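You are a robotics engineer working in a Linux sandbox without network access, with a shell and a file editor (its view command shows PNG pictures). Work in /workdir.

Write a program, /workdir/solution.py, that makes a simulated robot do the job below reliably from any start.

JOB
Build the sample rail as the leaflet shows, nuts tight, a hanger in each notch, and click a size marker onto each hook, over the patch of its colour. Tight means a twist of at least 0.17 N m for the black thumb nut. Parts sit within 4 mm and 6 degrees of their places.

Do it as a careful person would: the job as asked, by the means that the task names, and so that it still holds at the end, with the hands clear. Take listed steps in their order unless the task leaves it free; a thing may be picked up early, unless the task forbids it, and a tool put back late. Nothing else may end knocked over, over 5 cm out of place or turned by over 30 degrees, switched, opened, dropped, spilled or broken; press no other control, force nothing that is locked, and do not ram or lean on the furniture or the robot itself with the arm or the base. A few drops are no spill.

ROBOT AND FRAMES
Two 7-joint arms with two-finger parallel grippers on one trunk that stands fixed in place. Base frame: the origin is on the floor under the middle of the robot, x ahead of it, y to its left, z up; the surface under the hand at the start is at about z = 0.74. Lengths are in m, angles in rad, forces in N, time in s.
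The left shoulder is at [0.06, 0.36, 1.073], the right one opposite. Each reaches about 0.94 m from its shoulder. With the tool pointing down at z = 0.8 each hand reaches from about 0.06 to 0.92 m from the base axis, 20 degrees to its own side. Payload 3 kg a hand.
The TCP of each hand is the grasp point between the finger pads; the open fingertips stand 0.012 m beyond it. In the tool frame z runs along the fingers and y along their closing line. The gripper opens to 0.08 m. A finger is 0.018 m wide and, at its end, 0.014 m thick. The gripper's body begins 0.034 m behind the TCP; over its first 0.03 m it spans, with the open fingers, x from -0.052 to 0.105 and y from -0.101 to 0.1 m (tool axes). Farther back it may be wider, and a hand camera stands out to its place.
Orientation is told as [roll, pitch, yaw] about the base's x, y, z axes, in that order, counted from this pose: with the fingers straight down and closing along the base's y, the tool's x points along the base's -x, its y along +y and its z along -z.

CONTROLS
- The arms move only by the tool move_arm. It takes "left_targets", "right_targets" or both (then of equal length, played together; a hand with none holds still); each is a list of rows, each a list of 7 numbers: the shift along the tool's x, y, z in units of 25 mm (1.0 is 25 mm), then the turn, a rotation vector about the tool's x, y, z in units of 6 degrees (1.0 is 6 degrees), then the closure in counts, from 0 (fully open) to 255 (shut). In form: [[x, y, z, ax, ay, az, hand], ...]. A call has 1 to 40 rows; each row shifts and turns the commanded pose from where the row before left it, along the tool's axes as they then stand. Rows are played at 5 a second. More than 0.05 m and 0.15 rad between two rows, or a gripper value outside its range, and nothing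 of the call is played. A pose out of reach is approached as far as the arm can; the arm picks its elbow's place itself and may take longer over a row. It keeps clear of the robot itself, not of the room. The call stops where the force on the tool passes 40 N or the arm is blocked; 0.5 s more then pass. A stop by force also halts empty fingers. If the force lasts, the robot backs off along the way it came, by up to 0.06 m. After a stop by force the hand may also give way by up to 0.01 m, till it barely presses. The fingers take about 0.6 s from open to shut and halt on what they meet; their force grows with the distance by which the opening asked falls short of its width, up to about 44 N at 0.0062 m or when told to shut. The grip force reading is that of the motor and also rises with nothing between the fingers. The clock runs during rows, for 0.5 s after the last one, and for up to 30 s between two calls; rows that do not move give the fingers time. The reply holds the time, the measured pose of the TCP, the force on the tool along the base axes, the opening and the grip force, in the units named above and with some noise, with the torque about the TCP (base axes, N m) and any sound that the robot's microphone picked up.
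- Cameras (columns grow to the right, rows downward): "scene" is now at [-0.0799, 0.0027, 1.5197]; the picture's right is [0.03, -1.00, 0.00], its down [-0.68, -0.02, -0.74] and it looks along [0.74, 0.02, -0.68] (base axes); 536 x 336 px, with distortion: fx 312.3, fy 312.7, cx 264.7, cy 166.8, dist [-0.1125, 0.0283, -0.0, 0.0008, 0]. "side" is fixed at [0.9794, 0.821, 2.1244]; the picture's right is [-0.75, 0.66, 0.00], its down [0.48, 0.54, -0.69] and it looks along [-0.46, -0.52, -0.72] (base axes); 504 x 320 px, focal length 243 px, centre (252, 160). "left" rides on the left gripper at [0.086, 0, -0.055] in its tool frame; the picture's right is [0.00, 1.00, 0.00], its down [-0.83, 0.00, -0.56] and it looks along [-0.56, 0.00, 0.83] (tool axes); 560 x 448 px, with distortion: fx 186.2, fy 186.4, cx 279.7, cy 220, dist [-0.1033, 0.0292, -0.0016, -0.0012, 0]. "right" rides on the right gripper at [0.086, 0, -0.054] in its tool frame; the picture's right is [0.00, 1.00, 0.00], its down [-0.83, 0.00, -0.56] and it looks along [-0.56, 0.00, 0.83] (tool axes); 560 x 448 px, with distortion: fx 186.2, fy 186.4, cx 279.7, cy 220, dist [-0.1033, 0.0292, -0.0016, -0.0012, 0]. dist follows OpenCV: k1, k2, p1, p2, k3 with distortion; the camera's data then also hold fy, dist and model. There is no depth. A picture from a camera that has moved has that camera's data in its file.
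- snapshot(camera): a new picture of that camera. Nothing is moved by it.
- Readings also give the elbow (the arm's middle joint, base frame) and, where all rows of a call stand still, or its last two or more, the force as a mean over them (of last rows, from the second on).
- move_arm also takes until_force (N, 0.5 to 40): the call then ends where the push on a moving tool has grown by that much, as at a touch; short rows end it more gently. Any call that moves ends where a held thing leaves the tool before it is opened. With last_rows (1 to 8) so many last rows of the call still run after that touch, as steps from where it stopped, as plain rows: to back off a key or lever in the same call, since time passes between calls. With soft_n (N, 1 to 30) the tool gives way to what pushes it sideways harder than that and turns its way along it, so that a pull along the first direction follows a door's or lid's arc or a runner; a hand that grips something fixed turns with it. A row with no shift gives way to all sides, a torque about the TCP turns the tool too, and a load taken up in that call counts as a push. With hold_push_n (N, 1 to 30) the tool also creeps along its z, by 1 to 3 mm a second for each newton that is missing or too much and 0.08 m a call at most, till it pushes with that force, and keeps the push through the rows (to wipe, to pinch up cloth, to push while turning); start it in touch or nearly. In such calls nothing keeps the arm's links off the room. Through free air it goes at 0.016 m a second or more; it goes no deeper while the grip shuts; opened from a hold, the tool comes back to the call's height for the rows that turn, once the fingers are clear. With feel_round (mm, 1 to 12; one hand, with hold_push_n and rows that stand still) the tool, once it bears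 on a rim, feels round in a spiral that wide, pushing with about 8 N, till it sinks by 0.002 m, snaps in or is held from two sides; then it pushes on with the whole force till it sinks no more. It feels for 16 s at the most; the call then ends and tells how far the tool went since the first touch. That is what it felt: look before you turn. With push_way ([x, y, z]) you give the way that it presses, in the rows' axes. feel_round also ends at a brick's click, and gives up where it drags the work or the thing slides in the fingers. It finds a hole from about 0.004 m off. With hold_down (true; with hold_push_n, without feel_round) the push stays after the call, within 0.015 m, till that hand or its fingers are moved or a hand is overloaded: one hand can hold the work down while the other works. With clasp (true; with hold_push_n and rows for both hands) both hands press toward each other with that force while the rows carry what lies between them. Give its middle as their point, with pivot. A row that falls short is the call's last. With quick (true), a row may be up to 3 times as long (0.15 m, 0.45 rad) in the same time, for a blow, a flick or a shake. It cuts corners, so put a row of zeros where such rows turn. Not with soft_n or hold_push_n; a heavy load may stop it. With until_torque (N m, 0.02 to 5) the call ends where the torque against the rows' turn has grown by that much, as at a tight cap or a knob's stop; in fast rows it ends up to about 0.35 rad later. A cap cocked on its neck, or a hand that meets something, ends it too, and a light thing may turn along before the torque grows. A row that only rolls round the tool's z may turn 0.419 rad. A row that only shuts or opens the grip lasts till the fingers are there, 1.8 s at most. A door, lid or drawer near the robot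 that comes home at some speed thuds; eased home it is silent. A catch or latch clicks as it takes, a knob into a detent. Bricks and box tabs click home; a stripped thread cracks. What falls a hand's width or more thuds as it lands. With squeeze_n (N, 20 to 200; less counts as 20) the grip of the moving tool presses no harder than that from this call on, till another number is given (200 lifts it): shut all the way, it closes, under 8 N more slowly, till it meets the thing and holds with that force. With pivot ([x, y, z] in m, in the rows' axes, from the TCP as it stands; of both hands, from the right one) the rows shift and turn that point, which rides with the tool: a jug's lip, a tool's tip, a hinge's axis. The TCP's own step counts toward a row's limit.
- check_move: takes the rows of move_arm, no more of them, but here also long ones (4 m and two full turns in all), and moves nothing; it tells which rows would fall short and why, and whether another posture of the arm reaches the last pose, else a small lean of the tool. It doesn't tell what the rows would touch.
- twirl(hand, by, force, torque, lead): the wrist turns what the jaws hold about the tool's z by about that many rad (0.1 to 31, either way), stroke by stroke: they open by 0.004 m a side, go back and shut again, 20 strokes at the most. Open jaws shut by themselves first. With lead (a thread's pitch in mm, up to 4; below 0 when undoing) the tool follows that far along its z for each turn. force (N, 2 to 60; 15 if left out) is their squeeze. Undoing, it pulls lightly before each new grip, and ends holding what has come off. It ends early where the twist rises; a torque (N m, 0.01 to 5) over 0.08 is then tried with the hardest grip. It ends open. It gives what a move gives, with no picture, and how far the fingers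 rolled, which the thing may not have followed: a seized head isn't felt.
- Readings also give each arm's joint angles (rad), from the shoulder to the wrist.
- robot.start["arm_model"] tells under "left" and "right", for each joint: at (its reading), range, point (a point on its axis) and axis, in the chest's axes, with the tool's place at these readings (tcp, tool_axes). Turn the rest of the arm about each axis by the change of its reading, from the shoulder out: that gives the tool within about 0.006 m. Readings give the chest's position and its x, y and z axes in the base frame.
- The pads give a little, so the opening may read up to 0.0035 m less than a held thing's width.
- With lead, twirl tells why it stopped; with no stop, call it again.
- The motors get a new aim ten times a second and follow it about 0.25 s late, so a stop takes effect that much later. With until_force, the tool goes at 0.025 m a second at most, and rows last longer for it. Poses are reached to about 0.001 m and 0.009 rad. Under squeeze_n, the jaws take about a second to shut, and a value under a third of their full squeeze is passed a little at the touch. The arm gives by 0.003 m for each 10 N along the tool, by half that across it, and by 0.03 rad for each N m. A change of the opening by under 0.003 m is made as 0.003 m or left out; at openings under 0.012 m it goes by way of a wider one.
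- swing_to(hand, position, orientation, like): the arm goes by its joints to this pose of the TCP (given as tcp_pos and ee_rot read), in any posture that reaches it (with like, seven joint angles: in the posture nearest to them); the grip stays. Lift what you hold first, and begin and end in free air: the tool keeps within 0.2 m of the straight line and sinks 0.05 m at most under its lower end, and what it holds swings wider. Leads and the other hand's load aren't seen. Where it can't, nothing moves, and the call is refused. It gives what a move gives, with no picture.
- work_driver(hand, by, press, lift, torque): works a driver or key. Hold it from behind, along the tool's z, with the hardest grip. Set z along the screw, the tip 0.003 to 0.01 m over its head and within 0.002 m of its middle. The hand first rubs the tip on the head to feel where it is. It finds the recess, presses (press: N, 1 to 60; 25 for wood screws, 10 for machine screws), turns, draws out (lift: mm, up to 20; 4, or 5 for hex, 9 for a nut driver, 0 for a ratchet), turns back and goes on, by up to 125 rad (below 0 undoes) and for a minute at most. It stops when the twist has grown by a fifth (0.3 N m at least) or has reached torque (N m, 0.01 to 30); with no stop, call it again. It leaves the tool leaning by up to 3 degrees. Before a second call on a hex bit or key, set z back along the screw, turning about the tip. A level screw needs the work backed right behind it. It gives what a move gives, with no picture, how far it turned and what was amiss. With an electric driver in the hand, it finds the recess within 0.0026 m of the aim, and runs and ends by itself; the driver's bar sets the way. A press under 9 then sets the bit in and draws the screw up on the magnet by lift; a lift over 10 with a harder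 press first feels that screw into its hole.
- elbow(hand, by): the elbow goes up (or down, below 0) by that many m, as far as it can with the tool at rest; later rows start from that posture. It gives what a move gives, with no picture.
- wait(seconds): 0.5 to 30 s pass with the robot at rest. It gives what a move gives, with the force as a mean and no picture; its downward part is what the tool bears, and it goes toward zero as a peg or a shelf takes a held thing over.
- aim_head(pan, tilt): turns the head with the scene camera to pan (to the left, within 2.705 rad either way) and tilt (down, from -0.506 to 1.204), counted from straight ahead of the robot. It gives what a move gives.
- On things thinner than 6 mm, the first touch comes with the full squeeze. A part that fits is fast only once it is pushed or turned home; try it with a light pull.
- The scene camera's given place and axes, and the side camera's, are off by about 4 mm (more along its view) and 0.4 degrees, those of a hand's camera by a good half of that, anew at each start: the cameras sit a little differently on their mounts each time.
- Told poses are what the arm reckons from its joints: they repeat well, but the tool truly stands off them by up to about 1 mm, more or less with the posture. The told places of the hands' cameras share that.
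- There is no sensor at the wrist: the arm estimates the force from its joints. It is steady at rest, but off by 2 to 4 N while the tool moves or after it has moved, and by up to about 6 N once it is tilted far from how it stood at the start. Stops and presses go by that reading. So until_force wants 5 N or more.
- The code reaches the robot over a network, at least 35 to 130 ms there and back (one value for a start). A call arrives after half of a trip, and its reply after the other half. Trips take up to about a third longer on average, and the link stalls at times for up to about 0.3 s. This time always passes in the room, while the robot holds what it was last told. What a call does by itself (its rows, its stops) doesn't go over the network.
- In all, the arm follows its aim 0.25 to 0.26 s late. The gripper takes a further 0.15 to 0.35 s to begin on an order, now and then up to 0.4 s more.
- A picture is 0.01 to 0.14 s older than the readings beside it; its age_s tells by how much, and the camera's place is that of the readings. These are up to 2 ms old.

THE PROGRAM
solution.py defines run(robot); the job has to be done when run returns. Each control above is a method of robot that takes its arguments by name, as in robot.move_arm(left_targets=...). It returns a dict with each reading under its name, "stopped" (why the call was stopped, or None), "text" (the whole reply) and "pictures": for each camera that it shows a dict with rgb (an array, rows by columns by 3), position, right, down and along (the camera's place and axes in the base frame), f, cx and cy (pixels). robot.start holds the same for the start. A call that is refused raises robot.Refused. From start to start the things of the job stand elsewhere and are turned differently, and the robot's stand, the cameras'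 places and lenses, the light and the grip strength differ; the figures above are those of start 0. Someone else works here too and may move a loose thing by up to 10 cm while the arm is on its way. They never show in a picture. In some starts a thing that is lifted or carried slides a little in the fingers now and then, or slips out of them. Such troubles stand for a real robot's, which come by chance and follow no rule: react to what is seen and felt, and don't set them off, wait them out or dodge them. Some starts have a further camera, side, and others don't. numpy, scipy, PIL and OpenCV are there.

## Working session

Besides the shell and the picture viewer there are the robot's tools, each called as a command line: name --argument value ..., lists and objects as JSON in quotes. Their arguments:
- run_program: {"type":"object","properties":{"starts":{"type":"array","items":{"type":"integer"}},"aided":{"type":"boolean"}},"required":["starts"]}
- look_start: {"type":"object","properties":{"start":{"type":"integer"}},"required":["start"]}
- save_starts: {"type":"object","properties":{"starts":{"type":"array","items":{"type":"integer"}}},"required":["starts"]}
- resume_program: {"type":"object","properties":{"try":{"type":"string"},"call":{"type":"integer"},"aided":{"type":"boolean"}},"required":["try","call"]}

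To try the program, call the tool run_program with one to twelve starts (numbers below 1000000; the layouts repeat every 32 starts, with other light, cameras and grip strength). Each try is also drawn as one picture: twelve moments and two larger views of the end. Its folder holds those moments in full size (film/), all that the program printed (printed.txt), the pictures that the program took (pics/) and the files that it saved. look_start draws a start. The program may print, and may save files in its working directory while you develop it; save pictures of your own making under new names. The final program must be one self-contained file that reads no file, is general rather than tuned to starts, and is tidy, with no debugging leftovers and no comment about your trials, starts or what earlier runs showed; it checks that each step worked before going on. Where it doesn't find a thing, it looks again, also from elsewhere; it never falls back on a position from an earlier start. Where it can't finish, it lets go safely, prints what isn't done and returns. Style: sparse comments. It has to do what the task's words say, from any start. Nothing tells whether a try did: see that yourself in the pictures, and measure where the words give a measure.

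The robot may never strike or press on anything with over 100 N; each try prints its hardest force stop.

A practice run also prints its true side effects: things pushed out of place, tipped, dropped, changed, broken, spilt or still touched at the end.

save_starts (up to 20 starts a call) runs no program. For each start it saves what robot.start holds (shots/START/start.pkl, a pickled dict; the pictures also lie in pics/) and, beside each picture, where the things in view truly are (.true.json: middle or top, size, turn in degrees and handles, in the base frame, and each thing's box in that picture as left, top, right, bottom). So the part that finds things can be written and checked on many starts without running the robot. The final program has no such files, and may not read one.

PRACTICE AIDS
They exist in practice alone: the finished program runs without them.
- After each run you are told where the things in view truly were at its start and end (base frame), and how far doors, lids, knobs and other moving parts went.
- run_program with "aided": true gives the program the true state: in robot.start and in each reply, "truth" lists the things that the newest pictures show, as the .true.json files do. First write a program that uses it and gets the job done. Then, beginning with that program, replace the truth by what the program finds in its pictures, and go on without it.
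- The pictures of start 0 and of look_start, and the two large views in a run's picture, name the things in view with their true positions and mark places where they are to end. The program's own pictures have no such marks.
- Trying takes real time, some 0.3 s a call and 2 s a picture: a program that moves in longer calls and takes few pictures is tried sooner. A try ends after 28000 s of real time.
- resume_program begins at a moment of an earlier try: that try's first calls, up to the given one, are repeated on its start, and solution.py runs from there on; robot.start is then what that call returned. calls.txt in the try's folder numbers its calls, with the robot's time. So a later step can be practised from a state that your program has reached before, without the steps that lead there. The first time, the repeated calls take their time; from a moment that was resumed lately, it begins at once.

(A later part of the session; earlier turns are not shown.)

```bash
cd /workdir && cat src/70_job.py dev/helpers.py dev/build.py tests/all.py
```

```text
# ---------------------------------------------------------------- the job

ENDS = (-1, 1)
POST_SEAT, NUT_ENTRY, MARKER_SEAT = 9 * MM, 6 * MM, 16 * MM


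def spun(pose, count, cost=0.0):
    return [(cost, pose @ turn(Z, k * 2 * np.pi / count)) for k in range(count)]


def bar_grips(thing, points, faces, depth, tilts):
    """Grips across a bar; `points` pairs places with their costs, `faces` axes with the widths along them."""
    return [Grip(thing, point, sign * axis, width, depth, tilt, cost + extra)
            for axis, width in faces if abs(thing.pose[2, :3] @ axis) < 0.6
            for sign in ENDS for point, cost in points for tilt, extra in tilts]


class Job(Worker):
    def __init__(self, robot):
        super().__init__(robot)
        self.done, self.placed = set(), {}

    def steps(self):
        """Each step's name, the part that it takes, and its work."""
        yield 'the foot in reach', 'foot', self.place_foot, ()
        for end, side in zip(ENDS, ('first', 'second')):
            yield f'the {side} post', 'post', self.set_post, (end,)
        yield 'the rail', 'rail', self.lay_rail, ()
        for end, side in zip(ENDS, ('first', 'second')):
            yield f'the {side} nut', 'nut', self.set_nut, (end,)
            yield f'tightening the {side} nut', None, self.tighten, (end,)
        for count in range(6):
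            yield f'hanger {count + 1}', 'hanger', self.hang, (count,)
        for colour in COLOURS:
            yield f'the {colour} marker', colour, self.mark, (colour,)

    def needed(self):
        return [part for name, part, _, _ in self.steps() if part and name not in self.done]

    def perform(self, name, work, arguments):
        for tries_left in reversed(range(5)):
            try:
                if not self.scene.things or tries_left < 4:
                    self.recover()
                    self.survey(self.needed())
                work(*arguments)
                self.done.add(name)
                return
            except Trouble as trouble:
                print(f'{name}: {trouble}')
                if not tries_left:
                    raise

    def build(self):
        for name, _, work, arguments in self.steps():
            if name not in self.done:
                self.perform(name, work, arguments)

    def fetch(self, name, near):
        """The loose part of that name that lies nearest to a point, and the arm to take it."""
        things = self.scene.loose(name)
        if not things:
            raise Trouble(f'no {name} is to be seen')
        thing = min(things, key=lambda t: np.linalg.norm(t.centre - near))
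        return thing, self.body.nearer_arm(thing.centre)

    def accept(self, key, thing, seat, views, within):
        """Counts a part as built if the views show it in its seat."""
        thing.pose, thing.built = seat, True
        score = self.scene.refine(thing, views, 2)
        if score < 0.35 or np.abs(thing.centre - apply(seat, thing.shape.middle)).max() > within:
            thing.built = False
            raise Trouble(f'the {thing.name} does not sit in its place')
        self.placed[key] = thing

    def place_foot(self):
        foot = self.scene.the('foot')
        floorplan = Floorplan(self.scene, self.body.arms)
        for _ in range(20):
            moves, _ = floorplan.plan(foot.pose)
            if not moves:
                return
            self.walk(foot, *moves[0])
        raise Trouble('the foot does not come into place')

    def walk(self, foot, end, drive, angle):
        """Lifts one end of the foot a little by its socket and moves it."""
        socket = np.array([end * SOCKET_X, 0, SOCKET_TOP])
        grips = bar_grips(foot, [(socket, 0)], [(X, 27 * MM), (Y, 27 * MM)], 23 * MM, [(t, abs(t) / 30) for t in (0, -15, 15, -28, 28)])
        for share in (1, 0.6, 0.3):
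            way, options = foot_way(foot.pose, end, share * drive, share * angle), []
            for arm, grip in itertools.product(self.body.arms, grips):
                tools = [pose @ inv(foot.pose) @ grip.pose for pose in (*way[::4], way[-1])]
                if np.abs(np.diff([arm.lean_and_spin(tool)[1] for tool in tools])).max() < 1:
                    cost = grip.cost + self.awkwardness(arm, tools).max()
                    if cost < np.inf:
                        options.append((cost + self.tightness([gripper(t, 0.045) for t in tools], foot), arm, grip))
            cost, arm, grip = min(options, key=lambda option: option[0], default=(np.inf, None, None))
            if cost < np.inf:
                break
        else:
            raise Trouble('no grip on the foot will do')
        grip.opening = 0.045
        self.grasp(arm, grip)
        tools = [pose @ inv(foot.pose) @ arm.aim for pose in foot_way(foot.pose, end, share * drive, share * angle)]
        stopped = arm.play([shift(z=4 * MM) @ tools[0], *(shift(z=8 * MM) @ tool for tool in tools)])
        arm.move(shift(z=-8 * MM) @ arm.aim, step=4 * MM)
        arm.hold = inv(arm.pose) @ flat(*(arm.pose @ arm.hold)[:2, 3], TABLE, heading((arm.pose @ arm.hold)[:3, 0]))
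        self.release(arm)
        view = self.look_at(arm, apply(foot.pose, socket / 3), 0, 0.12)
        if stopped or self.scene.refine(foot, [view], 3) < 0.3:
            raise Trouble('the foot did not follow')

    def set_post(self, end):
        foot, socket = self.scene.the('foot'), np.array([end * SOCKET_X, 0, SOCKET_TOP])
        post, arm = self.fetch('post', foot.centre)
        self.inspect(arm, foot, apply(foot.pose, socket))
        seat = foot.pose @ shift(end * SOCKET_X, 0, POST_SEAT)
        views = self.inspect(arm, post, apply(post.pose, Z * 0.11), 0.08)
        grips = bar_grips(post, [(Z * 0.146, 0), (Z * 0.12, 1), (Z * 0.095, 2)], [(X, 18 * MM), (Y, 18 * MM)], 8 * MM,
                          [(t, abs(abs(t) - 10) / 15) for t in range(-30, 31, 10)])
        grip, goal = self.choose(arm, grips, lambda grip: spun(seat, 4))
        self.take(arm, grip, views)
        depth = SOCKET_TOP - POST_SEAT
        for _ in range(2):
            self.travel(arm, shift(z=depth + 25 * MM) @ goal @ inv(arm.hold))
            self.check_hold(arm)
            if self.lower(arm, goal, depth):
                break
        else:
            raise Trouble('the post does not enter its socket')
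        self.release(arm, 60 * MM)
        self.accept(('post', end), post, seat, [arm.look()], 4 * MM)

    def stud(self, end):
        return apply(self.placed['post', end].pose, Z * (POST_LENGTH + STUD_LENGTH))

    def lay_rail(self):
        rail, arm = self.fetch('rail', self.scene.the('foot').centre)
        for end in ENDS:
            self.inspect(arm, self.placed['post', end], self.stud(end), 45 * MM)
        first, second = map(self.stud, ENDS)
        seat = flat(*(first + second)[:2] / 2, TABLE + POST_SEAT + POST_LENGTH, heading(second - first))
        views = self.inspect(arm, rail, back=0.1)
        points = [(np.array([x * MM, 0, 7 * MM]), abs(x) / 30) for x in (0, -20, 20, -40, 40)]
        depth = 2 * MM if abs(rail.pose[2, 1]) > 0.7 else 4 * MM
        grips = bar_grips(rail, points, [(Y, 8.4 * MM)], depth, [(t, abs(t) / 20) for t in range(-30, 31, 10)])
        points = [(np.array([x * MM, 0, 9 * MM]), abs(x) / 30) for x in (0, -40, 40)]
        grips += bar_grips(rail, points, [(Z, 18 * MM)], 4 * MM, [(t, abs(t) / 20) for t in range(-30, 31, 10)])
        grip, goal = self.choose(arm, grips, lambda grip: spun(seat, 2))
        self.take(arm, grip, views)
        for _ in range(2):
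            self.travel(arm, shift(z=STUD_LENGTH + 20 * MM) @ goal @ inv(arm.hold))
            self.check_hold(arm)
            if self.lower(arm, goal, STUD_LENGTH):
                break
        else:
            raise Trouble('the rail does not go onto the studs')
        self.release(arm, 70 * MM)
        self.accept('rail', rail, seat, [arm.look()], 4 * MM)

    def set_nut(self, end):
        nut, arm = self.fetch('nut', self.stud(end))
        self.inspect(arm, self.placed['post', end], self.stud(end), 45 * MM)
        seat = frame(self.stud(end) + Z * (NUT_HEIGHT / 2 - NUT_ENTRY))
        views = self.inspect(arm, nut)
        axes = [rot(Z * angle * DEG) @ X for angle in range(0, 360, 15)]
        grips = [Grip(nut, np.zeros(3), axis, 24 * MM, 4.5 * MM, tilt, abs(tilt) / 25 + 30 * (nut.pose[2, :3] @ axis) ** 2)
                 for axis in axes for tilt in (0, -15, 15, -30, 30, -42, 42)]
        grip, goal = self.choose(arm, grips, lambda grip: spun(seat, 12))
        self.take(arm, grip, views)
        for _ in range(2):
            self.travel(arm, shift(z=NUT_ENTRY + 15 * MM) @ goal @ inv(arm.hold))
            self.check_hold(arm)
            if self.lower(arm, goal, NUT_ENTRY):
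                break
        else:
            raise Trouble('the nut does not go onto its stud')
        self.release(arm)
        self.accept(('nut', end), nut, seat, [arm.look()], 3.5 * MM)

    def tighten(self, end):
        nut = self.placed['nut', end]
        arm = self.body.nearer_arm(nut.centre)
        views = self.inspect(arm, nut, back=45 * MM)
        ahead = heading(nut.centre - arm.chain.shoulder)
        grip = Grip(nut, np.zeros(3), nut.pose[:3, :3].T @ rot(Z * ahead) @ Y, 24 * MM, 2 * MM, 0)
        tool = tool_pose(grip.pose[:3, 3], ahead)
        arm.open(0.036)
        self.travel(arm, shift(z=30 * MM) @ tool)
        self.move(arm, tool, step=5 * MM, until_force=TOUCH)
        arm.settle(tool)
        for _ in range(3):
            reply = self.body.call('twirl', hand=arm.side, by=31, force=15, torque=0.25, lead=1.0)
            arm.aim = arm.pose
            if float(reply['fingers rolled']) < 30:
                break
        self.move(arm, shift(z=HOVER) @ arm.aim, step=20 * MM)
        seat = shift(z=TABLE + POST_SEAT + POST_LENGTH + EYE_HEIGHT + NUT_HEIGHT / 2 - nut.pose[2, 3]) @ nut.pose
        self.accept(('nut', end), nut, seat, [arm.look()], 3 * MM)

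    def notch(self, number):
        """A hanger's pose in a notch; its hook opens away from the patches."""
        return self.placed['rail'].pose @ shift(NOTCHES[number], 0, NOTCH_FLOOR) @ turn(Z, 90 * DEG)

    def hang(self, count):
        """Threads a hanger under the rail into the farthest free notch, entering where the arm reaches."""
        rail = self.placed['rail']
        hanger, arm = self.fetch('hanger', rail.centre)
        if count == 0:
            self.inspect(arm, rail, back=0.08)
        free = sorted((k for k in range(6) if ('hanger', k) not in self.placed), key=lambda k: -arm.range_to(self.notch(k)[:3, 3]))
        entries = [self.notch(k) @ shift(-THREADING, 0, 22 * MM) for k in free]
        entry = next((e for e in entries if arm.range_to(e[:3, 3]) < 0.76), entries[-1])
        grips = bar_grips(hanger, [(np.zeros(3), 0)], [(Y, 7 * MM)], 2 * MM, [(t, abs(t) / 15) for t in range(-20, 21, 10)])
        grips = [g for g in grips if self.awkwardness(arm, [entry @ inv(g.hold(g.pose))])[0] < np.inf]
        grip, _ = self.choose(arm, grips, lambda grip: [(0, shift(z=7.5 * MM) @ self.notch(free[0]))])
        self.take(arm, grip)
        self.travel(arm, entry @ inv(arm.hold))
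        self.check_hold(arm)
        way_in = [entry, entry @ shift(THREADING - 45 * MM), self.notch(free[0]) @ shift(-45 * MM, 0, 22 * MM)]
        self.move(arm, *(pose @ inv(arm.hold) for pose in way_in[1:]), step=25 * MM, rest=2)
        self.scene.refine(rail, [self.check_hold(arm)])
        seat = self.notch(free[0])
        self.bring(arm, seat @ shift(-25 * MM, 0, 22 * MM))
        way = [seat @ shift(x * MM, 0, z * MM) @ inv(arm.hold) for x, z in ((-4, 22), (0, 14), (0, 7.5))]
        if arm.move(*way, step=4 * MM, until_force=8) and distance(arm.pose, way[-1]) > 4 * MM:
            arm.move(way[0], *(pose @ inv(arm.hold) for pose in way_in[::-1]), step=15 * MM)
            raise Trouble('the hanger does not go into its notch')
        self.release(arm)
        self.accept(('hanger', free[0]), hanger, seat, [arm.look()], 8 * MM)

    def free_spots(self, arm, marker):
        """Places on the table or the board where a marker can be set down and taken again from any side."""
        ring = Shape([drum(40, 2, 30)], step=6)
        spots = []
        for x, y in Grid((self.scene.front + 0.06, -0.6), (0.8, 0.6), 0.025).xy.reshape(-1, 2):
            place = np.array([x, y, TABLE])
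            if 0.45 < arm.range_to(place) < 0.7:
                levels = {self.scene.support(place + offset * 22 * MM) for offset in (X + Y, X - Y, Y - X, -X - Y)}
                place[2] += max(levels)
                if len(levels) == 1 and self.scene.clearance([(ring, frame(place))], marker) > 1 * MM:
                    crowd = min(np.linalg.norm((t.centre - place)[:2]) for t in self.scene.things
                                if t is not marker and t.name != 'board')
                    spots.append((arm.range_to(place) + 0.3 * np.linalg.norm(place - marker.centre) - min(crowd, 0.1), place))
        return [place for _, place in sorted(spots, key=lambda spot: spot[0])[:12:4]]

    def turnings(self, grip, spots):
        """Poses to let a marker go in, so that it comes to stand more upright than it does, with their costs."""
        hold, options = grip.hold(grip.pose), []
        for tilt in range(-30, 51, 5):
            tool = tool_pose((0, 0, 0), 0, tilt * DEG)
            up = (tool @ hold)[2, :3]
            side = np.abs(up).argmax()
            topple = np.arccos(abs(up[side])) / DEG
            steps_left = 1 if side < 2 else 0 if up[2] > 0 else 2
            lowest = bounds([(MARKER, tool @ hold), *gripper(tool, grip.opening)[:2]])[:, 0, 2]
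            if topple < 26:
                fall = (lowest[0] - lowest.min()) / (3 * MM)
                options.append((20 * steps_left + (topple / 15) ** 2 + (tilt / 50) ** 2 + fall ** 2,
                                shift(z=1 * MM - lowest.min()) @ tool @ hold))
        return [(cost, flat(*spot, yaw * DEG) @ pose) for cost, pose in sorted(options, key=lambda option: option[0])[:2]
                for spot in spots for yaw in range(0, 360, 45)]

    def mark(self, colour):
        hanger = self.placed['hanger', self.scene.patches.index(colour)]
        marker, arm = self.fetch(colour, hanger.centre)
        faces = [(Y, 16 * MM), (X, 28 * MM)]
        for _ in range(5):
            views = self.inspect(arm, marker)
            grips = bar_grips(marker, [(np.zeros(3), 0)], faces, 6.5 * MM, [(t, abs(t) / 20) for t in range(-40, 41, 10)])
            grips = [g for g in grips if g.hold(g.pose)[2, 2] < -np.cos(22 * DEG)]
            try:
                if grips:
                    grip, goal = self.choose(arm, grips, lambda grip: spun(hanger.pose @ shift(z=MARKER_SEAT), 2, grip.width / 0.012))
                    break
            except Trouble:
                pass
            spots = self.free_spots(arm, marker)
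            grips = bar_grips(marker, [(Z * 2 * MM, 0)], [*faces, (Z, 20 * MM)], 6.5 * MM,
                              [(t, (t / 45) ** 2) for t in range(-30, 51, 10)])
            grip, goal = self.choose(arm, grips, lambda grip: self.turnings(grip, spots))
            self.take(arm, grip, views)
            self.set_down(arm, goal)
        else:
            raise Trouble('the marker does not come to stand upright')
        self.take(arm, grip, views)
        flip = inv(hanger.pose) @ goal
        self.travel(arm, shift(z=50 * MM) @ goal @ inv(arm.hold))
        if self.scene.refine(hanger, [self.check_hold(arm)], 1.5) < 0.3:
            raise Trouble('the hook is not to be seen')
        goal = flat(*apply(hanger.pose, Z * MARKER_SEAT), heading((hanger.pose @ flip)[:3, 0]))
        self.bring(arm, shift(z=11 * MM) @ goal)
        self.body.heard = ''
        self.press(arm, goal @ inv(arm.hold), 19)
        if (arm.pose @ arm.hold)[2, 3] - goal[2, 3] > 5 * MM:
            raise Trouble('the marker does not go onto its hook')
        tool = arm.pose
        self.release(arm, 30 * MM)
        if 'snap' not in self.body.heard:
            arm.open(0)
            top = frame(marker.centre + Z * (MARKER.half[2] + 12 * MM), aligning(tool[:3, 2], -Z) @ tool[:3, :3])
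            if self.awkwardness(arm, [top])[0] == np.inf:
                top[:3, :3] = tool[:3, :3]
            self.move(arm, shift(z=6 * MM) @ top, step=10 * MM)
            self.press(arm, top, 30)
            self.move(arm, arm.aim @ shift(z=-30 * MM), step=20 * MM)
        arm.open()
        if 'snap' not in self.body.heard:
            raise Trouble('the marker did not click')
        self.accept(colour, marker, goal, [arm.look()], 4 * MM)

    def press(self, arm, tool, force):
        """Presses down at about this tool pose till a snap is heard or the force is reached, then eases off."""
        free = arm.reading('ft_force')[2]
        arm.move(shift(z=-1 * MM) @ tool, step=2.5 * MM, until_force=8)
        for _ in range(14):
            missing = force - (arm.reading('ft_force')[2] - free)
            if 'snap' in self.body.heard or missing < 1:
                break
            if arm.move(shift(z=-np.clip(missing / 2.5, 1, 2.5) * MM) @ arm.aim, rest=1):
                break
        arm.move(arm.pose, step=5 * MM)


def run(robot):
    job = Job(robot)
    try:
        job.build()
    except Trouble:
        print('Not done:', ', '.join(name for name, *_ in job.steps() if name not in job.done))
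    try:
        job.recover()
    except Trouble as trouble:
        print('Could not clear the hands:', trouble)
import pickle,glob,time,traceback,os
LOG=open('log.txt','w',buffering=1); J=[None]; CALLS=[0]; PICS=[0]; G=globals()
def log(*a): print(f'{J[0].body.readings["time"]:.0f}#{CALLS[0]}p{PICS[0]}',*a,file=LOG)
def fmt(T): return '%s %s'%(np.round(T[:3,3]*1e3,1).tolist(),np.round(Rotation.from_matrix(T[:3,:3]).as_euler('xyz',degrees=True),1).tolist())
def ftool(a,T):
    l,s=a.lean_and_spin(T); return f'{a.side[0]}{np.round(T[:3,3]*1e3).astype(int).tolist()} lean{np.round(l[:2]/DEG).astype(int).tolist()} spin{s/DEG:.0f}'
KEY=dict(rail='notched',hanger='small')
def cmp(t,pose=None):
    pose=t.pose if pose is None else pose; c=apply(pose,t.shape.middle)
    me=f'y{heading(pose[:3,0])/DEG:.1f} t{np.arccos(np.clip(pose[2,2],-1,1))/DEG:.1f}'
    T=[q for q in J[0].body.readings.get('truth',[]) if KEY.get(t.name,t.name) in q['name']]
    if not T: return f'{t.name} {np.round(c*1e3,1).tolist()} {me}'
    q=min(T,key=lambda q:np.linalg.norm(c-q['centre']))
    return f"{t.name} {np.round(c*1e3).astype(int).tolist()} err{np.round((c-q['centre'])*1e3,1).tolist()} {me} /y{q['yaw']:.0f} t{q['tilt']}"
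def wrapm(cls,name):
    def deco(f):
        old=getattr(cls,name); setattr(cls,name,lambda self,*a,**k:f(old,self,*a,**k))
    return deco
@wrapm(Body,'call')
def _(old,self,name,**k):
    r=old(self,name,**k); CALLS[0]+=1; PICS[0]+=name=='snapshot'
    odd=[l[:170] for l in r['text'].split('\n') if l.startswith(('heard','stopped')) or 'out of reach' in l]
    if name=='twirl' or k.get('feel_round'): log(name,[l for l in r['text'].split('\n') if not l.startswith(('chest','head','left_j','right_j','left_e','right_e'))],r['stopped'])
    elif odd: log('  ',odd,[r[h+'_ft_force'] for h in('left','right') if h+'_targets' in k])
    return r
DEPTH=[0]
for nm in('refit','refine'):
    @wrapm(Scene,nm)
    def _(old,self,t,v,*a,nm=nm):
        DEPTH[0]+=1
        try: s=old(self,t,v,*a)
        finally: DEPTH[0]-=1
        if not DEPTH[0]: log(' ',nm,len(v),f's{s:.2f}',f'c{t.certainty:.1f}'*(t.name in COLOURS),cmp(t))
        return s
@wrapm(Scene,'update')
def _(old,self,*a):
    old(self,*a); log('survey',round(self.front,3),*[f'{t.name[:4]}{np.round(t.centre*1e3).astype(int).tolist()}' for t in self.things if not t.built and t.name!='clutter'])
@wrapm(Worker,'check_hold')
def _(old,self,arm):
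    h=arm.hold; v=old(self,arm); d=arm.hold@inv(h); m=arm.held.shape.middle
    log('  hold',f'gap{arm.gap*1e3:.1f} d{np.round((apply(arm.hold,arm.grip.point)-apply(h,arm.grip.point))*1e3,1).tolist()}{np.round(rotvec(d)/DEG,1).tolist()}',cmp(arm.held,v.tool@arm.hold),'| before',cmp(arm.held,v.tool@h).split('err')[-1].split(' y')[0]); return v
@wrapm(Worker,'choose')
def _(old,self,arm,*a):
    t0=time.process_time(); g,goal=old(self,arm,*a); log('  choose',g.axis.round(1),f'tilt{g.tilt/DEG:.0f}',ftool(arm,g.pose),'->',ftool(arm,goal@inv(g.hold(g.pose))),f'cpu{time.process_time()-t0:.1f}'); return g,goal
@wrapm(Worker,'grasp')
def _(old,self,arm,*a):
    old(self,arm,*a); log('  grasp',f'gap{arm.gap*1e3:.1f}',arm.reading('gripper_force'),ftool(arm,arm.pose))
@wrapm(Worker,'lower')
def _(old,self,arm,goal,e):
    r=old(self,arm,goal,e); log('  lower',r,np.round((arm.pose@arm.hold-goal)[:3,3]*1e3,1),arm.reading('ft_force'),arm.reading('wrist_torque')); return r
@wrapm(Job,'press')
def _(old,self,arm,tool,f):
    old(self,arm,tool,f); log('  press',f,np.round((arm.pose-tool)[:3,3]*1e3,1),arm.reading('ft_force'),self.body.heard)
@wrapm(Floorplan,'plan')
def _(old,self,p):
    m,f=old(self,p); log(' plan',round(f,1),[(int(e),round(d*1e3),round(a/DEG)) for e,d,a in m]); return m,f
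class Pk(pickle.Pickler):
    def persistent_id(s,o):
        if o is J[0].body.robot: return 'robot'
        if isinstance(o,(Shape,type)): return next((k for k,v in G.items() if v is o),None)
@wrapm(Job,'perform')
def _(old,self,name,work,args):
    if not WANT(name): return
    if self.scene.things:
        self.body.call('wait',seconds=0.5); self.body.readings.pop('pictures',None)
        with open(f'state_{self.body.readings["time"]:.1f}.pkl','wb') as f: Pk(f).dump((self,CALLS[0]))
    log('==',name,f'cpu{time.process_time():.0f}')
    def logged(*a):
        try: work(*a)
        except Trouble as e: log('!!',e); raise
    old(self,name,logged,args)
def resumed(robot):
    for f in glob.glob(f'/workdir/runs/*/state_{robot.start["time"]:.1f}.pkl'):
        u=pickle.Unpickler(open(f,'rb')); u.persistent_load=lambda k:robot if k=='robot' else G[k]; job,n=u.load()
        if all(np.allclose(job.body.readings[k],robot.start[k],atol=6e-4) for k in('left_tcp_pos','right_tcp_pos')): CALLS[0]=n; return job
def WANT(name): return True
def run(robot):
    J[0]=job=resumed(robot) or Job(robot)
    try:
        try: job.build()
        except Trouble: print('Not done:',[n for n,*_ in job.steps() if n not in job.done][:1])
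        job.recover(); log('end',f'cpu{time.process_time():.0f}')
    except Exception: log(traceback.format_exc()); print(traceback.format_exc()[-600:])
"""build.py [test.py]: solution.py from src/*.py (+ dev helpers and a test); without a test the #dev lines are stripped"""
import sys,glob
src=''.join(open(f).read() for f in sorted(glob.glob('/workdir/src/*.py')))
if len(sys.argv)>1: src+='\n\n'+open('/workdir/dev/helpers.py').read()+''.join('\n\n'+open(f).read() for f in sys.argv[1:])
else: src=''.join(l for l in src.splitlines(True) if not l.rstrip().endswith('#dev'))
compile(src,'solution.py','exec'); open('/workdir/solution.py','w').write(src); print(len(src.splitlines()),'lines')
```

```bash
cd /workdir && cat runs/015_start11/log.txt | cut -c1-260 | head -150
```

```text
0#0p0 == the foot in reach cpu1
23#15p5 survey 0.546 foot[754, -60, 760] leaf[1040, -53, 870] boar[744, -376, 748] rack[748, 281, 744] hang[719, 192, 814] hang[730, 226, 814] hang[765, 328, 811] hang[741, 260, 814] hang[752, 294, 814] hang[777, 363, 811] post[702, -394, 766] post[702, -346, 
23#15p5  plan 0.0 [(1, 0, -25), (-1, 0, 18)]
40#18p6   refine 1 s0.58  foot [753, -60, 760] err[-2.4, 1.0, 0.5] y-82.3 t0.0 /y-82 t0
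44#21p6   grasp gap27.0 39.8 r[772, -207, 768] lean[0, 0] spin8
53#27p7   refine 1 s0.75  foot [682, -56, 760] err[-1.3, 0.5, 0.5] y-107.0 t0.0 /y-107 t0
53#27p7  plan 0.0 [(-1, 0, 21)]
57#30p8   refine 1 s0.46  foot [680, -58, 760] err[-2.7, -1.0, 0.5] y-107.9 t0.0 /y-107 t0
62#33p8   grasp gap27.0 40.0 r[725, 83, 770] lean[14, -4] spin73
72#39p9   refine 1 s0.72  foot [619, -47, 760] err[-1.2, -0.8, 0.5] y-85.8 t0.0 /y-86 t0
72#39p9  plan 0.0 []
73#40p9 == the first post cpu15
80#45p11   refit 2 s0.51  foot [618, -47, 760] err[-1.7, -0.6, 0.5] y-86.4 t0.0 /y-86 t0
86#49p13   refit 2 s0.65  post [702, -346, 765] err[-0.5, 0.8, 0.0] y6.3 t90.0 /y-90 t90
86#49p13   choose [0. 1. 0.] tilt10 r[755, -346, 771] lean[0, 10] spin0 -> r[609, 96, 895] lean[80, 5] spin94 cpu0.1
90#52p14   refine 3 s0.69  post [702, -346, 765] err[-0.5, 0.8, 0.0] y6.2 t90.0 /y-90 t90
94#55p14   grasp gap17.7 40.0 r[755, -345, 770] lean[0, 10] spin0
101#58p15   hold gap17.7 d[0.3, 0.1, -0.6][0.0, -0.4, -0.3] post [608, 101, 895] err[1.0, -0.0, -1.8] y93.5 t0.1 /y4 t0 | before [0.9, 0.3, -1.6]
107#63p15    ["stopped in row 10 (right hand): the force on the tool changed by as much as was asked; the commanded pose now lies on the row's line, as far along as the tool got"] [[-0.4, 0.7, 0.1]]
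107#63p15   lower True [ 0.7 -0.1 -0.7] [-0.4  0.7  0.1] [-0.13 -0.38  0.19]
110#66p16   refine 1 s0.69  post [610, 102, 842] err[1.1, 0.9, -0.0] y-86.5 t0.3 /y4 t0
111#67p16 == the second post cpu16
119#72p18   refit 2 s0.54  foot [620, -45, 760] err[-0.2, 1.4, 0.5] y-85.8 t0.0 /y-86 t0
125#76p20   refit 2 s0.53  post [703, -394, 765] err[-0.1, 1.3, 0.0] y-22.9 t90.0 /y-90 t90
125#76p20   refit 2 s0.48 c0.6 green [718.1, -452.2, 758.0] y179.8 t0.0
125#76p20   choose [0. 1. 0.] tilt10 r[756, -394, 771] lean[0, 10] spin-0 -> r[631, -198, 895] lean[80, 6] spin94 cpu0.1
129#79p21   refine 3 s0.58  post [703, -394, 765] err[-0.1, 0.8, 0.0] y-22.7 t90.0 /y-90 t90
133#82p21   grasp gap17.9 39.9 r[755, -395, 770] lean[0, 10] spin0
140#85p22   hold gap17.9 d[-0.1, 0.1, -0.6][0.0, -0.4, -0.1] post [630, -193, 896] err[0.7, -0.7, -1.4] y94.0 t0.1 /y5 t0 | before [0.7, -0.5, -1.6]
146#90p22    ["stopped in row 9 (right hand): the force on the tool changed by as much as was asked; the commanded pose now lies on the row's line, as far along as the tool got"] [[-1.2, -1.6, 0.0]]
146#90p22   lower True [ 1.4  0.3 -0.6] [-1.2 -1.6  0. ] [-0.19 -0.31  0.15]
149#93p23   refine 1 s0.68  post [633, -193, 841] err[1.7, 0.9, -0.9] y-84.8 t0.3 /y4 t0
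150#94p23 == the rail cpu18
160#99p25   refit 2 s0.53  post [609, 102, 840] err[0.5, 1.1, -1.7] y-86.2 t0.6 /y4 t0
165#103p27   refit 2 s0.55  post [632, -193, 840] err[1.2, 1.4, -1.6] y-85.2 t0.6 /y4 t0
171#107p29   refit 2 s0.45  rail [744, -298, 765] err[-1.2, 1.2, 0.0] y-180.0 t0.0 /y0 t0
171#107p29   choose [-0. -1. -0.] tilt0 r[724, -298, 771] lean[0, 0] spin0 -> r[621, -66, 924] lean[0, 0] spin94 cpu0.1
175#110p30   refine 3 s0.52  rail [744, -298, 765] err[-1.3, 0.9, 0.0] y-179.8 t0.0 /y0 t0
180#113p30   grasp gap8.5 40.0 r[723, -298, 771] lean[0, 0] spin0
186#116p31   hold gap8.5 d[-0.5, -0.1, -4.4][-0.0, 0.4, 0.0] rail [620, -46, 968] err[0.7, -0.9, 3.2] y-85.9 t0.6 /y94 t0 | before [0.7, -1.5, -1.0]
190#119p31    ["stopped in row 9 (right hand): the force on the tool changed by as much as was asked; the commanded pose now lies on the row's line, as far along as the tool got"] [[-0.5, -0.1, -0.2]]
190#119p31   lower True [ 0.3 -0.1  4. ] [-0.5 -0.1 -0.2] [-0.05 -0.2  -0.03]
192#122p32   refine 1 s0.61  rail [621, -46, 920] err[0.6, -0.2, 2.1] y-85.9 t0.3 /y94 t0
194#123p32 == the first nut cpu20
200#128p34   refit 2 s0.41  post [610, 103, 841] err[0.5, 1.6, -0.7] y-86.7 t0.7 /y4 t0
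200#128p34 !! the post is not where it was
220#142p39 survey 0.546 foot[620, -45, 760] leaf[1040, -53, 870] boar[744, -376, 748] rack[748, 281, 744] hang[763, 329, 813] hang[731, 226, 813] hang[741, 260, 813] hang[719, 192, 813] hang[752, 294, 813] hang[777, 363, 811] yell[668, -497, 754] oran[585, -46
236#146p41   refit 2 s0.40  post [610, 103, 842] err[0.5, 1.6, -0.2] y-86.0 t0.5 /y4 t0
236#146p41 !! the post is not where it was
257#160p46 survey 0.546 foot[620, -45, 760] leaf[1040, -53, 870] boar[744, -376, 748] rack[748, 281, 744] hang[730, 226, 813] hang[741, 260, 813] hang[719, 192, 813] hang[752, 294, 813] hang[763, 329, 813] hang[775, 363, 813] yell[666, -496, 754] oran[585, -47
273#164p48   refit 2 s0.42  post [610, 103, 842] err[0.6, 1.8, 0.1] y-86.1 t0.6 /y4 t0
280#168p50   refit 2 s0.51  nut [843, -345, 754] err[-0.1, 0.3, 0.0] y0.0 t0.0 /y8 t0
280#168p50   refit 2 s0.57  nut [855, -398, 754] err[-0.4, -0.2, 0.0] y0.0 t0.0 /y-180 t0
280#168p50   choose [-0.7  0.7  0. ] tilt0 r[843, -345, 762] lean[0, 0] spin45 -> r[609, 102, 943] lean[0, 0] spin75 cpu0.4
285#171p51   refine 3 s0.56  nut [842, -346, 754] err[-0.5, -0.8, 0.0] y0.0 t0.0 /y8 t0
290#174p51   grasp gap23.7 39.5 r[844, -346, 762] lean[0, 0] spin45
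295#177p52   hold gap23.7 d[0.4, 0.0, -0.9][-0.0, 3.2, -0.0] nut [611, 101, 956] err[-0.3, -1.5, 0.5] y29.9 t3.5 /y40 t0 | before [-0.2, -1.1, -0.4]
301#182p52   lower True [-0.3  1.   0.9] [-2.1 -3.4  5.3] [0.14 0.   0.05]
304#185p53   refine 1 s0.55  nut [609, 102, 934] err[0.3, 0.3, -1.1] y0.0 t2.8 /y41 t0
305#186p53 == tightening the first nut cpu41
314#191p55   refit 2 s0.66  nut [610, 102, 934] err[0.7, 0.0, -0.8] y0.1 t4.2 /y41 t0
385#196p55 twirl ['time: 384.8', 'left_tcp_pos: [0.6083, 0.1016, 0.9417]', 'left_ft_force: [-0.3, 0.0, 0.3]', 'left_mean force: [-0.12, 0.1, 0.15]', 'left_wrist_torque: [-0.01, -0.03, 0.01]', 'left_finger_gap: 0.0357', 'left_gripper_force: 0.1', 'right_tcp_pos
386#198p56   refine 1 s0.69  nut [609, 103, 929] err[-0.1, 0.8, -2.5] y0.2 t3.3 /y2 t0
387#199p56 == the second nut cpu41
401#205p58   refit 2 s0.48  post [632, -193, 841] err[1.4, 1.2, -1.2] y-86.6 t0.6 /y4 t0
407#209p60   refit 2 s0.50  nut [855, -398, 754] err[-0.0, 0.5, 0.0] y0.0 t0.0 /y-180 t0
407#209p60   refit 2 s0.52 c0.5 blue [879.8, -451.0, 758.0] y-179.4 t0.0
407#209p60   choose [0. 1. 0.] tilt0 r[855, -398, 762] lean[0, 0] spin0 -> r[632, -193, 941] lean[0, 0] spin90 cpu0.6
412#212p61   refine 3 s0.56  nut [854, -398, 754] err[-0.5, 0.3, 0.0] y0.0 t0.0 /y-180 t0
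415#214p61    ["stopped in row 7 (right hand): the force on the tool changed by as much as was asked; the commanded pose now lies on the row's line, as far along as the tool got"] [[-1.2, 0.8, -1.8]]
417#216p61   grasp gap24.1 39.8 r[856, -397, 761] lean[0, 0] spin0
423#219p62   hold gap24.1 d[-0.0, 0.0, -0.9][0.0, 2.9, -0.0] nut [631, -195, 955] err[0.3, -0.9, 0.3] y89.9 t3.2 /y-90 t1 | before [0.3, -0.9, -0.6]
428#224p62    ["stopped in row 8 (right hand): the force on the tool changed by as much as was asked; the commanded pose now lies on the row's line, as far along as the tool got"] [[-1.3, -1.1, -1.0]]
428#224p62   lower True [ 0.3 -0.2  2.1] [-1.3 -1.1 -1. ] [ 0.02 -0.12  0.06]
431#227p63   refine 1 s0.48  nut [632, -192, 932] err[1.0, 1.2, -2.6] y0.0 t2.1 /y-90 t0
432#228p63 == tightening the second nut cpu44
439#233p65   refit 2 s0.65  nut [632, -193, 933] err[0.9, 0.4, -2.0] y-0.1 t3.9 /y-90 t0
510#240p65 twirl ['time: 510.1', 'left_tcp_pos: [0.4498, 0.5006, 1.0798]', 'left_ft_force: [-0.7, 0.4, -0.3]', 'left_mean force: [-0.69, 0.36, -0.33]', 'left_wrist_torque: [0.02, 0.01, -0.1]', 'left_finger_gap: 0.0357', 'left_gripper_force: 0.1', 'right_tcp_po
511#242p66   refine 1 s0.56  nut [632, -193, 930] err[1.0, 0.5, -1.9] y-0.0 t3.0 /y-16 t0
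512#243p66 == hanger 1 cpu44
524#249p68   refit 2 s0.65  rail [621, -45, 918] err[0.5, 1.2, -0.4] y-85.4 t2.7 /y95 t0
524#249p68   choose [0. 1. 0.] tilt0 l[719, 192, 875] lean[0, 0] spin-18 -> l[628, -144, 940] lean[0, -3] spin5 cpu0.1
528#252p69   refine 1 s0.83  hanger [719, 192, 813] err[-0.6, 0.1, 1.3] y-18.5 t0.1 /y-19 t0
532#255p69   grasp gap5.9 40.0 l[718, 191, 877] lean[0, 0] spin-19
538#258p70   hold gap5.7 d[0.4, 0.1, -0.8][-0.4, -0.1, 0.2] hanger [482, -156, 890] err[-0.1, -0.1, 1.2] y4.0 t2.6 /y4 t3 | before [0.3, -0.5, 0.4]
540#260p71   hold gap5.7 d[0.2, -0.0, -0.2][-0.1, -0.1, -0.1] hanger [582, -149, 895] err[-0.9, -0.8, 1.5] y4.5 t2.8 /y5 t3 | before [-0.7, -0.8, 1.4]
540#260p71   refine 1 s0.62  rail [621, -44, 918] err[1.2, 1.7, -0.3] y-85.3 t2.6 /y95 t0
549#267p72   refine 1 s0.81  hanger [629, -144, 872] err[-0.7, -0.3, -0.6] y4.7 t0.2 /y5 t1
550#268p72 == hanger 2 cpu45
550#268p72   choose [0. 1. 0.] tilt0 l[730, 226, 875] lean[0, 0] spin-19 -> l[625, -104, 940] lean[0, -3] spin5 cpu0.1
554#271p73   refine 1 s0.81  hanger [731, 226, 813] err[-0.4, 0.2, 1.3] y-18.5 t0.1 /y-19 t0
558#274p73   grasp gap5.9 40.3 l[732, 226, 876] lean[0, 0] spin-19
564#277p74   hold gap5.9 d[0.4, -0.1, -0.7][0.1, -0.1, -0.1] hanger [482, -115, 888] err[-0.8, -0.2, 1.7] y4.5 t2.5 /y4 t2 | before [-0.4, -0.0, 1.0]
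566#279p75   hold gap5.9 d[0.2, 0.0, -0.1][-0.0, -0.1, -0.0] hanger [583, -107, 891] err[-0.3, 0.1, 2.1] y4.5 t2.7 /y4 t2 | before [-0.2, 0.1, 2.0]
566#279p75   refine 1 s0.60  rail [620, -45, 919] err[-0.5, 0.8, 0.6] y-85.4 t2.7 /y95 t0
575#287p76   refine 1 s0.82  hanger [626, -105, 873] err[-1.4, -0.2, 0.2] y4.5 t0.4 /y4 t1
577#288p76 == hanger 3 cpu46
577#288p76   choose [0. 1. 0.] tilt0 l[741, 260, 875] lean[0, 0] spin-18 -> l[621, -65, 941] lean[0, -3] spin5 cpu0.1
580#291p77   refine 1 s0.82  hanger [742, 261, 813] err[-1.0, 0.5, 1.2] y-18.4 t0.1 /y-19 t0
585#294p77   grasp gap6.1 40.5 l[742, 261, 875] lean[0, 0] spin-19
590#297p78   hold gap6.1 d[0.3, 0.0, -1.3][-0.1, -0.2, 0.0] hanger [479, -76, 888] err[-0.8, -0.1, 2.3] y4.5 t3.0 /y5 t3 | before [-0.6, -0.2, 1.0]
593#299p79   hold gap6.1 d[0.3, -0.0, -0.3][-0.0, -0.2, -0.0] hanger [578, -69, 892] err[-0.6, 0.2, 2.4] y4.5 t3.0 /y4 t3 | before [-0.5, 0.2, 2.0]
593#299p79   refine 1 s0.58  rail [620, -45, 919] err[-0.6, 0.6, 0.8] y-85.4 t2.8 /y95 t0
602#307p80   refine 1 s0.81  hanger [623, -66, 873] err[-1.2, -0.6, 0.1] y4.9 t0.8 /y5 t1
603#308p80 == hanger 4 cpu47
603#308p80   choose [0. 1. 0.] tilt0 l[752, 294, 875] lean[0, 0] spin-18 -> l[618, -26, 941] lean[0, -3] spin5 cpu0.1
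607#311p81   refine 1 s0.82  hanger [754, 294, 813] err[-0.3, -0.6, 1.2] y-18.5 t0.0 /y-19 t0
612#314p81   grasp gap6.4 40.0 l[752, 295, 873] lean[0, 0] spin-18
618#317p82   hold gap6.4 d[0.4, 0.0, -1.0][-0.1, 0.0, 0.1] hanger [474, -38, 888] err[-0.4, -0.7, 1.9] y4.7 t2.5 /y5 t3 | before [0.1, -0.8, 0.9]
620#319p83   hold gap6.4 d[0.3, -0.0, -0.2][-0.0, -0.2, -0.0] hanger [574, -29, 892] err[-0.6, -0.0, 1.9] y4.7 t2.7 /y5 t3 | before [-0.5, 0.0, 1.7]
620#319p83   refine 1 s0.54  rail [621, -46, 919] err[-0.1, 0.3, 0.8] y-85.4 t2.9 /y95 t0
629#327p84   refine 1 s0.87  hanger [620, -27, 874] err[0.3, 0.3, 0.5] y4.9 t0.5 /y5 t1
630#328p84 == hanger 5 cpu48
630#328p84   choose [0. 1. 0.] tilt0 l[763, 328, 874] lean[1, 0] spin-18 -> l[615, 14, 941] lean[0, -3] spin5 cpu0.1
634#331p85   refine 1 s0.83  hanger [765, 328, 813] err[0.2, -0.5, 1.2] y-18.4 t0.1 /y-19 t0
638#334p85   grasp gap6.4 40.4 l[765, 329, 873] lean[0, 0] spin-18
645#337p86   hold gap6.4 d[0.5, 0.0, -0.9][-0.1, 0.0, 0.0] hanger [472, 2, 889] err[-0.6, 0.1, 1.7] y4.5 t2.8 /y4 t3 | before [0.0, 0.1, 0.8]
647#339p87   hold gap6.4 d[0.3, -0.0, -0.2][0.0, -0.2, -0.0] hanger [572, 10, 892] err[-0.8, -0.5, 1.6] y4.6 t3.0 /y4 t3 | before [-0.7, -0.5, 1.4]
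647#339p87   refine 1 s0.54  rail [621, -44, 919] err[0.0, 0.7, 1.3] y-85.4 t2.9 /y95 t0
656#347p88   refine 1 s0.81  hanger [616, 15, 873] err[0.1, -0.1, 1.4] y4.8 t0.2 /y5 t0
657#348p88 == hanger 6 cpu49
657#348p88   choose [0. 1. 0.] tilt0 l[775, 363, 874] lean[0, 0] spin-18 -> l[612, 55, 941] lean[0, -3] spin5 cpu0.1
661#351p89   refine 1 s0.82  hanger [777, 363, 813] err[-0.1, -0.4, 0.8] y-18.4 t0.1 /y-19 t0
665#354p89   grasp gap6.4 40.1 l[778, 363, 874] lean[0, 0] spin-18
671#357p90   hold gap6.4 d[0.9, -0.0, -1.3][0.0, 0.9, -0.0] hanger [468, 44, 887] err[-1.2, -0.9, 1.9] y4.4 t2.1 /y4 t3 | before [0.6, -0.7, 0.7]
674#359p91   hold gap6.4 d[-0.0, 0.0, -0.1][0.0, -0.9, -0.0] hanger [571, 52, 890] err[-1.1, 0.2, 1.5] y4.3 t4.1 /y4 t4 | before [-2.0, 0.2, 1.3]
674#359p91   refine 1 s0.50  rail [621, -45, 919] err[0.2, 0.5, 0.9] y-85.4 t3.0 /y95 t0
683#367p92   refine 1 s0.75  hanger [614, 54, 873] err[2.5, -0.6, 0.1] y4.6 t0.8 /y5 t1
684#368p92 == the yellow marker cpu50
694#374p94   refit 2 s0.71 c0.4 yellow [669, -500, 749] err[1.4, 0.1, -1.8] y-145.5 t68.8 /y-146 t66
696#376p95   refit 3 s0.64 c1.1 yellow [669, -500, 750] err[0.5, 0.0, -0.5] y-146.2 t66.1 /y-146 t66
696#376p95   refit 3 s0.43 c1.8 purple [664, -451, 758] err[-0.0, 1.0, 0.0] y179.6 t0.0 /y0 t0
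696#376p95   choose [0. 0. 1.] tilt-10 r[668, -498, 758] lean[14, -3] spin33 -> r[606, -525, 757] lean[0, -5] spin-0 cpu0.5
702#379p96   refine 4 s0.65 c1.1 yellow [669, -500, 750] err[0.7, -0.0, -0.6] y-146.1 t65.8 /y-146 t66
707#382p96   grasp gap19.4 40.0 r[668, -499, 758] lean[14, -3] spin33
710#385p97   hold gap19.4 d[-1.2, -0.0, -3.1][-0.0, -2.8, 0.0] yellow [606, -528, 784] err[0.5, -2.9, -0.2] y-179.7 t90.2 /y-179 t88 | before [-0.4, -2.9, -3.4]
721#394p99   refit 2 s0.51 c0.0 yellow [607, -524, 748] err[0.2, 0.0, 0.0] y-5.9 t90.0 /y174 t90
724#396p100   refit 3 s0.51 c0.1 yellow [607, -524, 748] err[0.4, 0.5, 0.0] y173.7 t90.0 /y174 t90
724#396p100   refit 3 s0.50 c0.2 orange [587, -472, 756] err[1.2, 1.1, 0.0] y-16.8 t90.0 /y-17 t90
724#396p100   choose [1. 0. 0.] tilt40 r[608, -522, 757] lean[-40, 4] spin84 -> r[631, -600, 758] lean[-21, -21] spin-45 cpu1.0
735#399p101   refine 4 s0.55 c0.1 yellow [608, -524, 748] err[0.6, -0.1, 0.0] y174.4 t90.0 /y174 t90
739#402p101   grasp gap27.6 39.5 r[608, -522, 758] lean[-40, 4] spin85
746#405p102   hold gap27.6 d[-1.3, -0.0, -0.2][0.0, -3.4, -0.0] yellow [638, -606, 784] err[-0.3, -0.2, 0.2] y45.2 t16.3 /y45 t20 | before [-1.0, 0.6, -0.6]
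759#414p104   refit 2 s0.54 c1.0 yellow [634, -601, 750] err[0.9, 0.9, 0.0] y43.8 t0.0 /y44 t0
759#414p104   choose [0. 1. 0.] tilt0 r[634, -601, 756] lean[0, 0] spin44 -> r[614, 55, 946] lean[0, -1] spin5 cpu0.1
765#417p105   refine 3 s0.50 c1.0 yellow [634, -602, 750] err[1.0, 0.2, 0.0] y44.7 t0.0 /y44 t0
769#420p105   grasp gap15.3 39.6 r[634, -603, 757] lean[0, 0] spin45
775#423p106   hold gap15.3 d[-0.5, 0.0, -0.0][-0.0, 1.6, 0.0] yellow [613, 55, 990] err[-0.3, 1.0, -0.1] y4.9 t0.6 /y5 t1 | before [-0.7, 0.9, -0.1]
775#423p106   refine 1 s0.75  hanger [612, 56, 873] err[-1.0, 0.5, 1.2] y4.5 t0.8 /y5 t0
785#433p106    ['heard: snap'] [[-1.4, -3.6, 16.6]]
```

```bash
cd /workdir && grep -rh "twirl\|stopped" runs/011*/printed.txt runs/012*/printed.txt 2>/dev/null | cut -c1-600 | head; ls runs/011* runs/012* | head -40; ls tests
```

```text
down 102.3 [0.64, -0.1085, 0.9445] e [0. 0. 0.] [0 0 0] F [1.5, -0.7, 0.0] [0.25, 0.16, 0.15] g 0.0241 37.8 ["stopped in row 8 (right hand): the force on the tool changed by as much as was asked; the commanded pose now lies on the row's line, as far along as the tool got"]
twirl 139.3 [0.6392, -0.108, 0.9406] e [-0.3  1.1 -0.6] [ -6   1 -24] F [0.3, -1.7, -1.8] [0.12, -0.01, 0.04] g 0.0383 0.1 ['fingers rolled: 6.301', 'strokes: 4']
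twirl 178.6 [0.6386, -0.108, 0.9399] e [-0.9  1.1 -1.3] [ -2  10 686] F [-2.4, -0.7, -1.9] [0.2, -0.19, 0.1] g 0.0386 0.0 ['fingers rolled: 6.301', 'strokes: 5']
twirl 208.8 [0.6385, -0.1087, 0.9402] e [-1.   0.4 -1. ] [ -7  14 665] F [1.1, 0.0, -1.0] [0.07, 0.25, 0.15] g 0.0374 0.0 ['fingers rolled: 6.301', 'strokes: 4']
twirl 277.0 [0.6392, -0.1087, 0.9401] e [ 0.7 -0.1 -0.1] [  -10   -15 -1050] F [-0.6, -1.5, -1.3] [0.19, -0.11, 0.1] g 0.0371 0.0 ['fingers rolled: 14.504', 'strokes: 8']
{'stopped': None, 'time': 277.0, 'fingers rolled': 14.504, 'strokes': 8}
down 316.1 [0.6423, -0.0617, 0.9394] e [0. 0. 0.] [0 0 0] F [-2.0, 1.6, 0.8] [-0.18, -0.29, 0.0] g 0.0058 38.0 ["stopped in row 4 (left hand): the force on the tool changed by as much as was asked; the commanded pose now lies on the row's line, as far along as the tool got"]
down 349.4 [0.6465, -0.0216, 0.9395] e [0. 0. 0.] [0 0 0] F [-0.9, 1.4, 1.2] [-0.17, -0.33, 0.21] g 0.0058 37.8 ["stopped in row 5 (left hand): the force on the tool changed by as much as was asked; the commanded pose now lies on the row's line, as far along as the tool got"]
runs/011_start25:
calls.txt
film.png
printed.txt
solution.py

runs/012_start25:
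calls.txt
film.png
printed.txt
solution.py
all.py
t1.py
t2.py
t3.py
t4.py
t5.py
t6.py
t7.py
```

```bash
cd /workdir && grep -h "twirl" runs/015_start11/log.txt | cut -c1-1500; grep -n "twirl" -A3 runs/011_start25/calls.txt runs/012_start25/calls.txt | cut -c1-400 | head -30; grep -n twirl runs/012_start25/solution.py runs/011_start25/solution.py
```

```text
385#196p55 twirl ['time: 384.8', 'left_tcp_pos: [0.6083, 0.1016, 0.9417]', 'left_ft_force: [-0.3, 0.0, 0.3]', 'left_mean force: [-0.12, 0.1, 0.15]', 'left_wrist_torque: [-0.01, -0.03, 0.01]', 'left_finger_gap: 0.0357', 'left_gripper_force: 0.1', 'right_tcp_pos: [0.4517, -0.5016, 1.0733]', 'right_ft_force: [-1.5, -2.8, -1.8]', 'right_mean force: [-1.54, -2.78, -1.82]', 'right_wrist_torque: [0.21, -0.19, 0.0]', 'right_finger_gap: 0.0335', 'right_gripper_force: 0.1', 'fingers rolled: 19.548', 'strokes: 7'] None
510#240p65 twirl ['time: 510.1', 'left_tcp_pos: [0.4498, 0.5006, 1.0798]', 'left_ft_force: [-0.7, 0.4, -0.3]', 'left_mean force: [-0.69, 0.36, -0.33]', 'left_wrist_torque: [0.02, 0.01, -0.1]', 'left_finger_gap: 0.0357', 'left_gripper_force: 0.1', 'right_tcp_pos: [0.6317, -0.1923, 0.941]', 'right_ft_force: [-0.1, -1.6, -0.4]', 'right_mean force: [-0.05, -1.68, -0.4]', 'right_wrist_torque: [0.06, -0.04, 0.01]', 'right_finger_gap: 0.0368', 'right_gripper_force: 0.1', 'fingers rolled: 17.453', 'strokes: 7'] None
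runs/011_start25/calls.txt:91:91 139.3 s twirl
runs/011_start25/calls.txt-92-92 139.3 s snapshot
runs/011_start25/calls.txt:93:93 178.6 s twirl
runs/011_start25/calls.txt-94-94 178.6 s snapshot
runs/011_start25/calls.txt:95:95 208.8 s twirl
runs/011_start25/calls.txt-96-96 208.9 s snapshot
--
runs/012_start25/calls.txt:91:91 139.3 s twirl
runs/012_start25/calls.txt-92-92 139.3 s snapshot
runs/012_start25/calls.txt:93:93 178.6 s twirl
runs/012_start25/calls.txt-94-94 178.6 s snapshot
runs/012_start25/calls.txt:95:95 208.8 s twirl
runs/012_start25/calls.txt-96-96 208.9 s snapshot
runs/012_start25/calls.txt:97:97 277.0 s twirl
runs/012_start25/calls.txt-98-98 277.1 s snapshot
runs/012_start25/calls.txt-99-99 278.1 s move_arm
runs/012_start25/calls.txt-100-100 280.8 s move_arm
runs/012_start25/solution.py:469:        r=b.call('twirl',hand='right',by=31,force=15,torque=0.25,lead=1.0); tell(a,'twirl'); print({k:v for k,v in r.items() if not k.startswith(('left','right','chest','head','text','truth','pict'))}); snap(b,'right'); tr(b,'nut')
runs/011_start25/solution.py:480:            b.call('twirl',hand='right',by=6.3,force=15,torque=0.25,lead=1.0); tell(a,'twirl'); snap(b,'right'); tr(b,'nut')
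```

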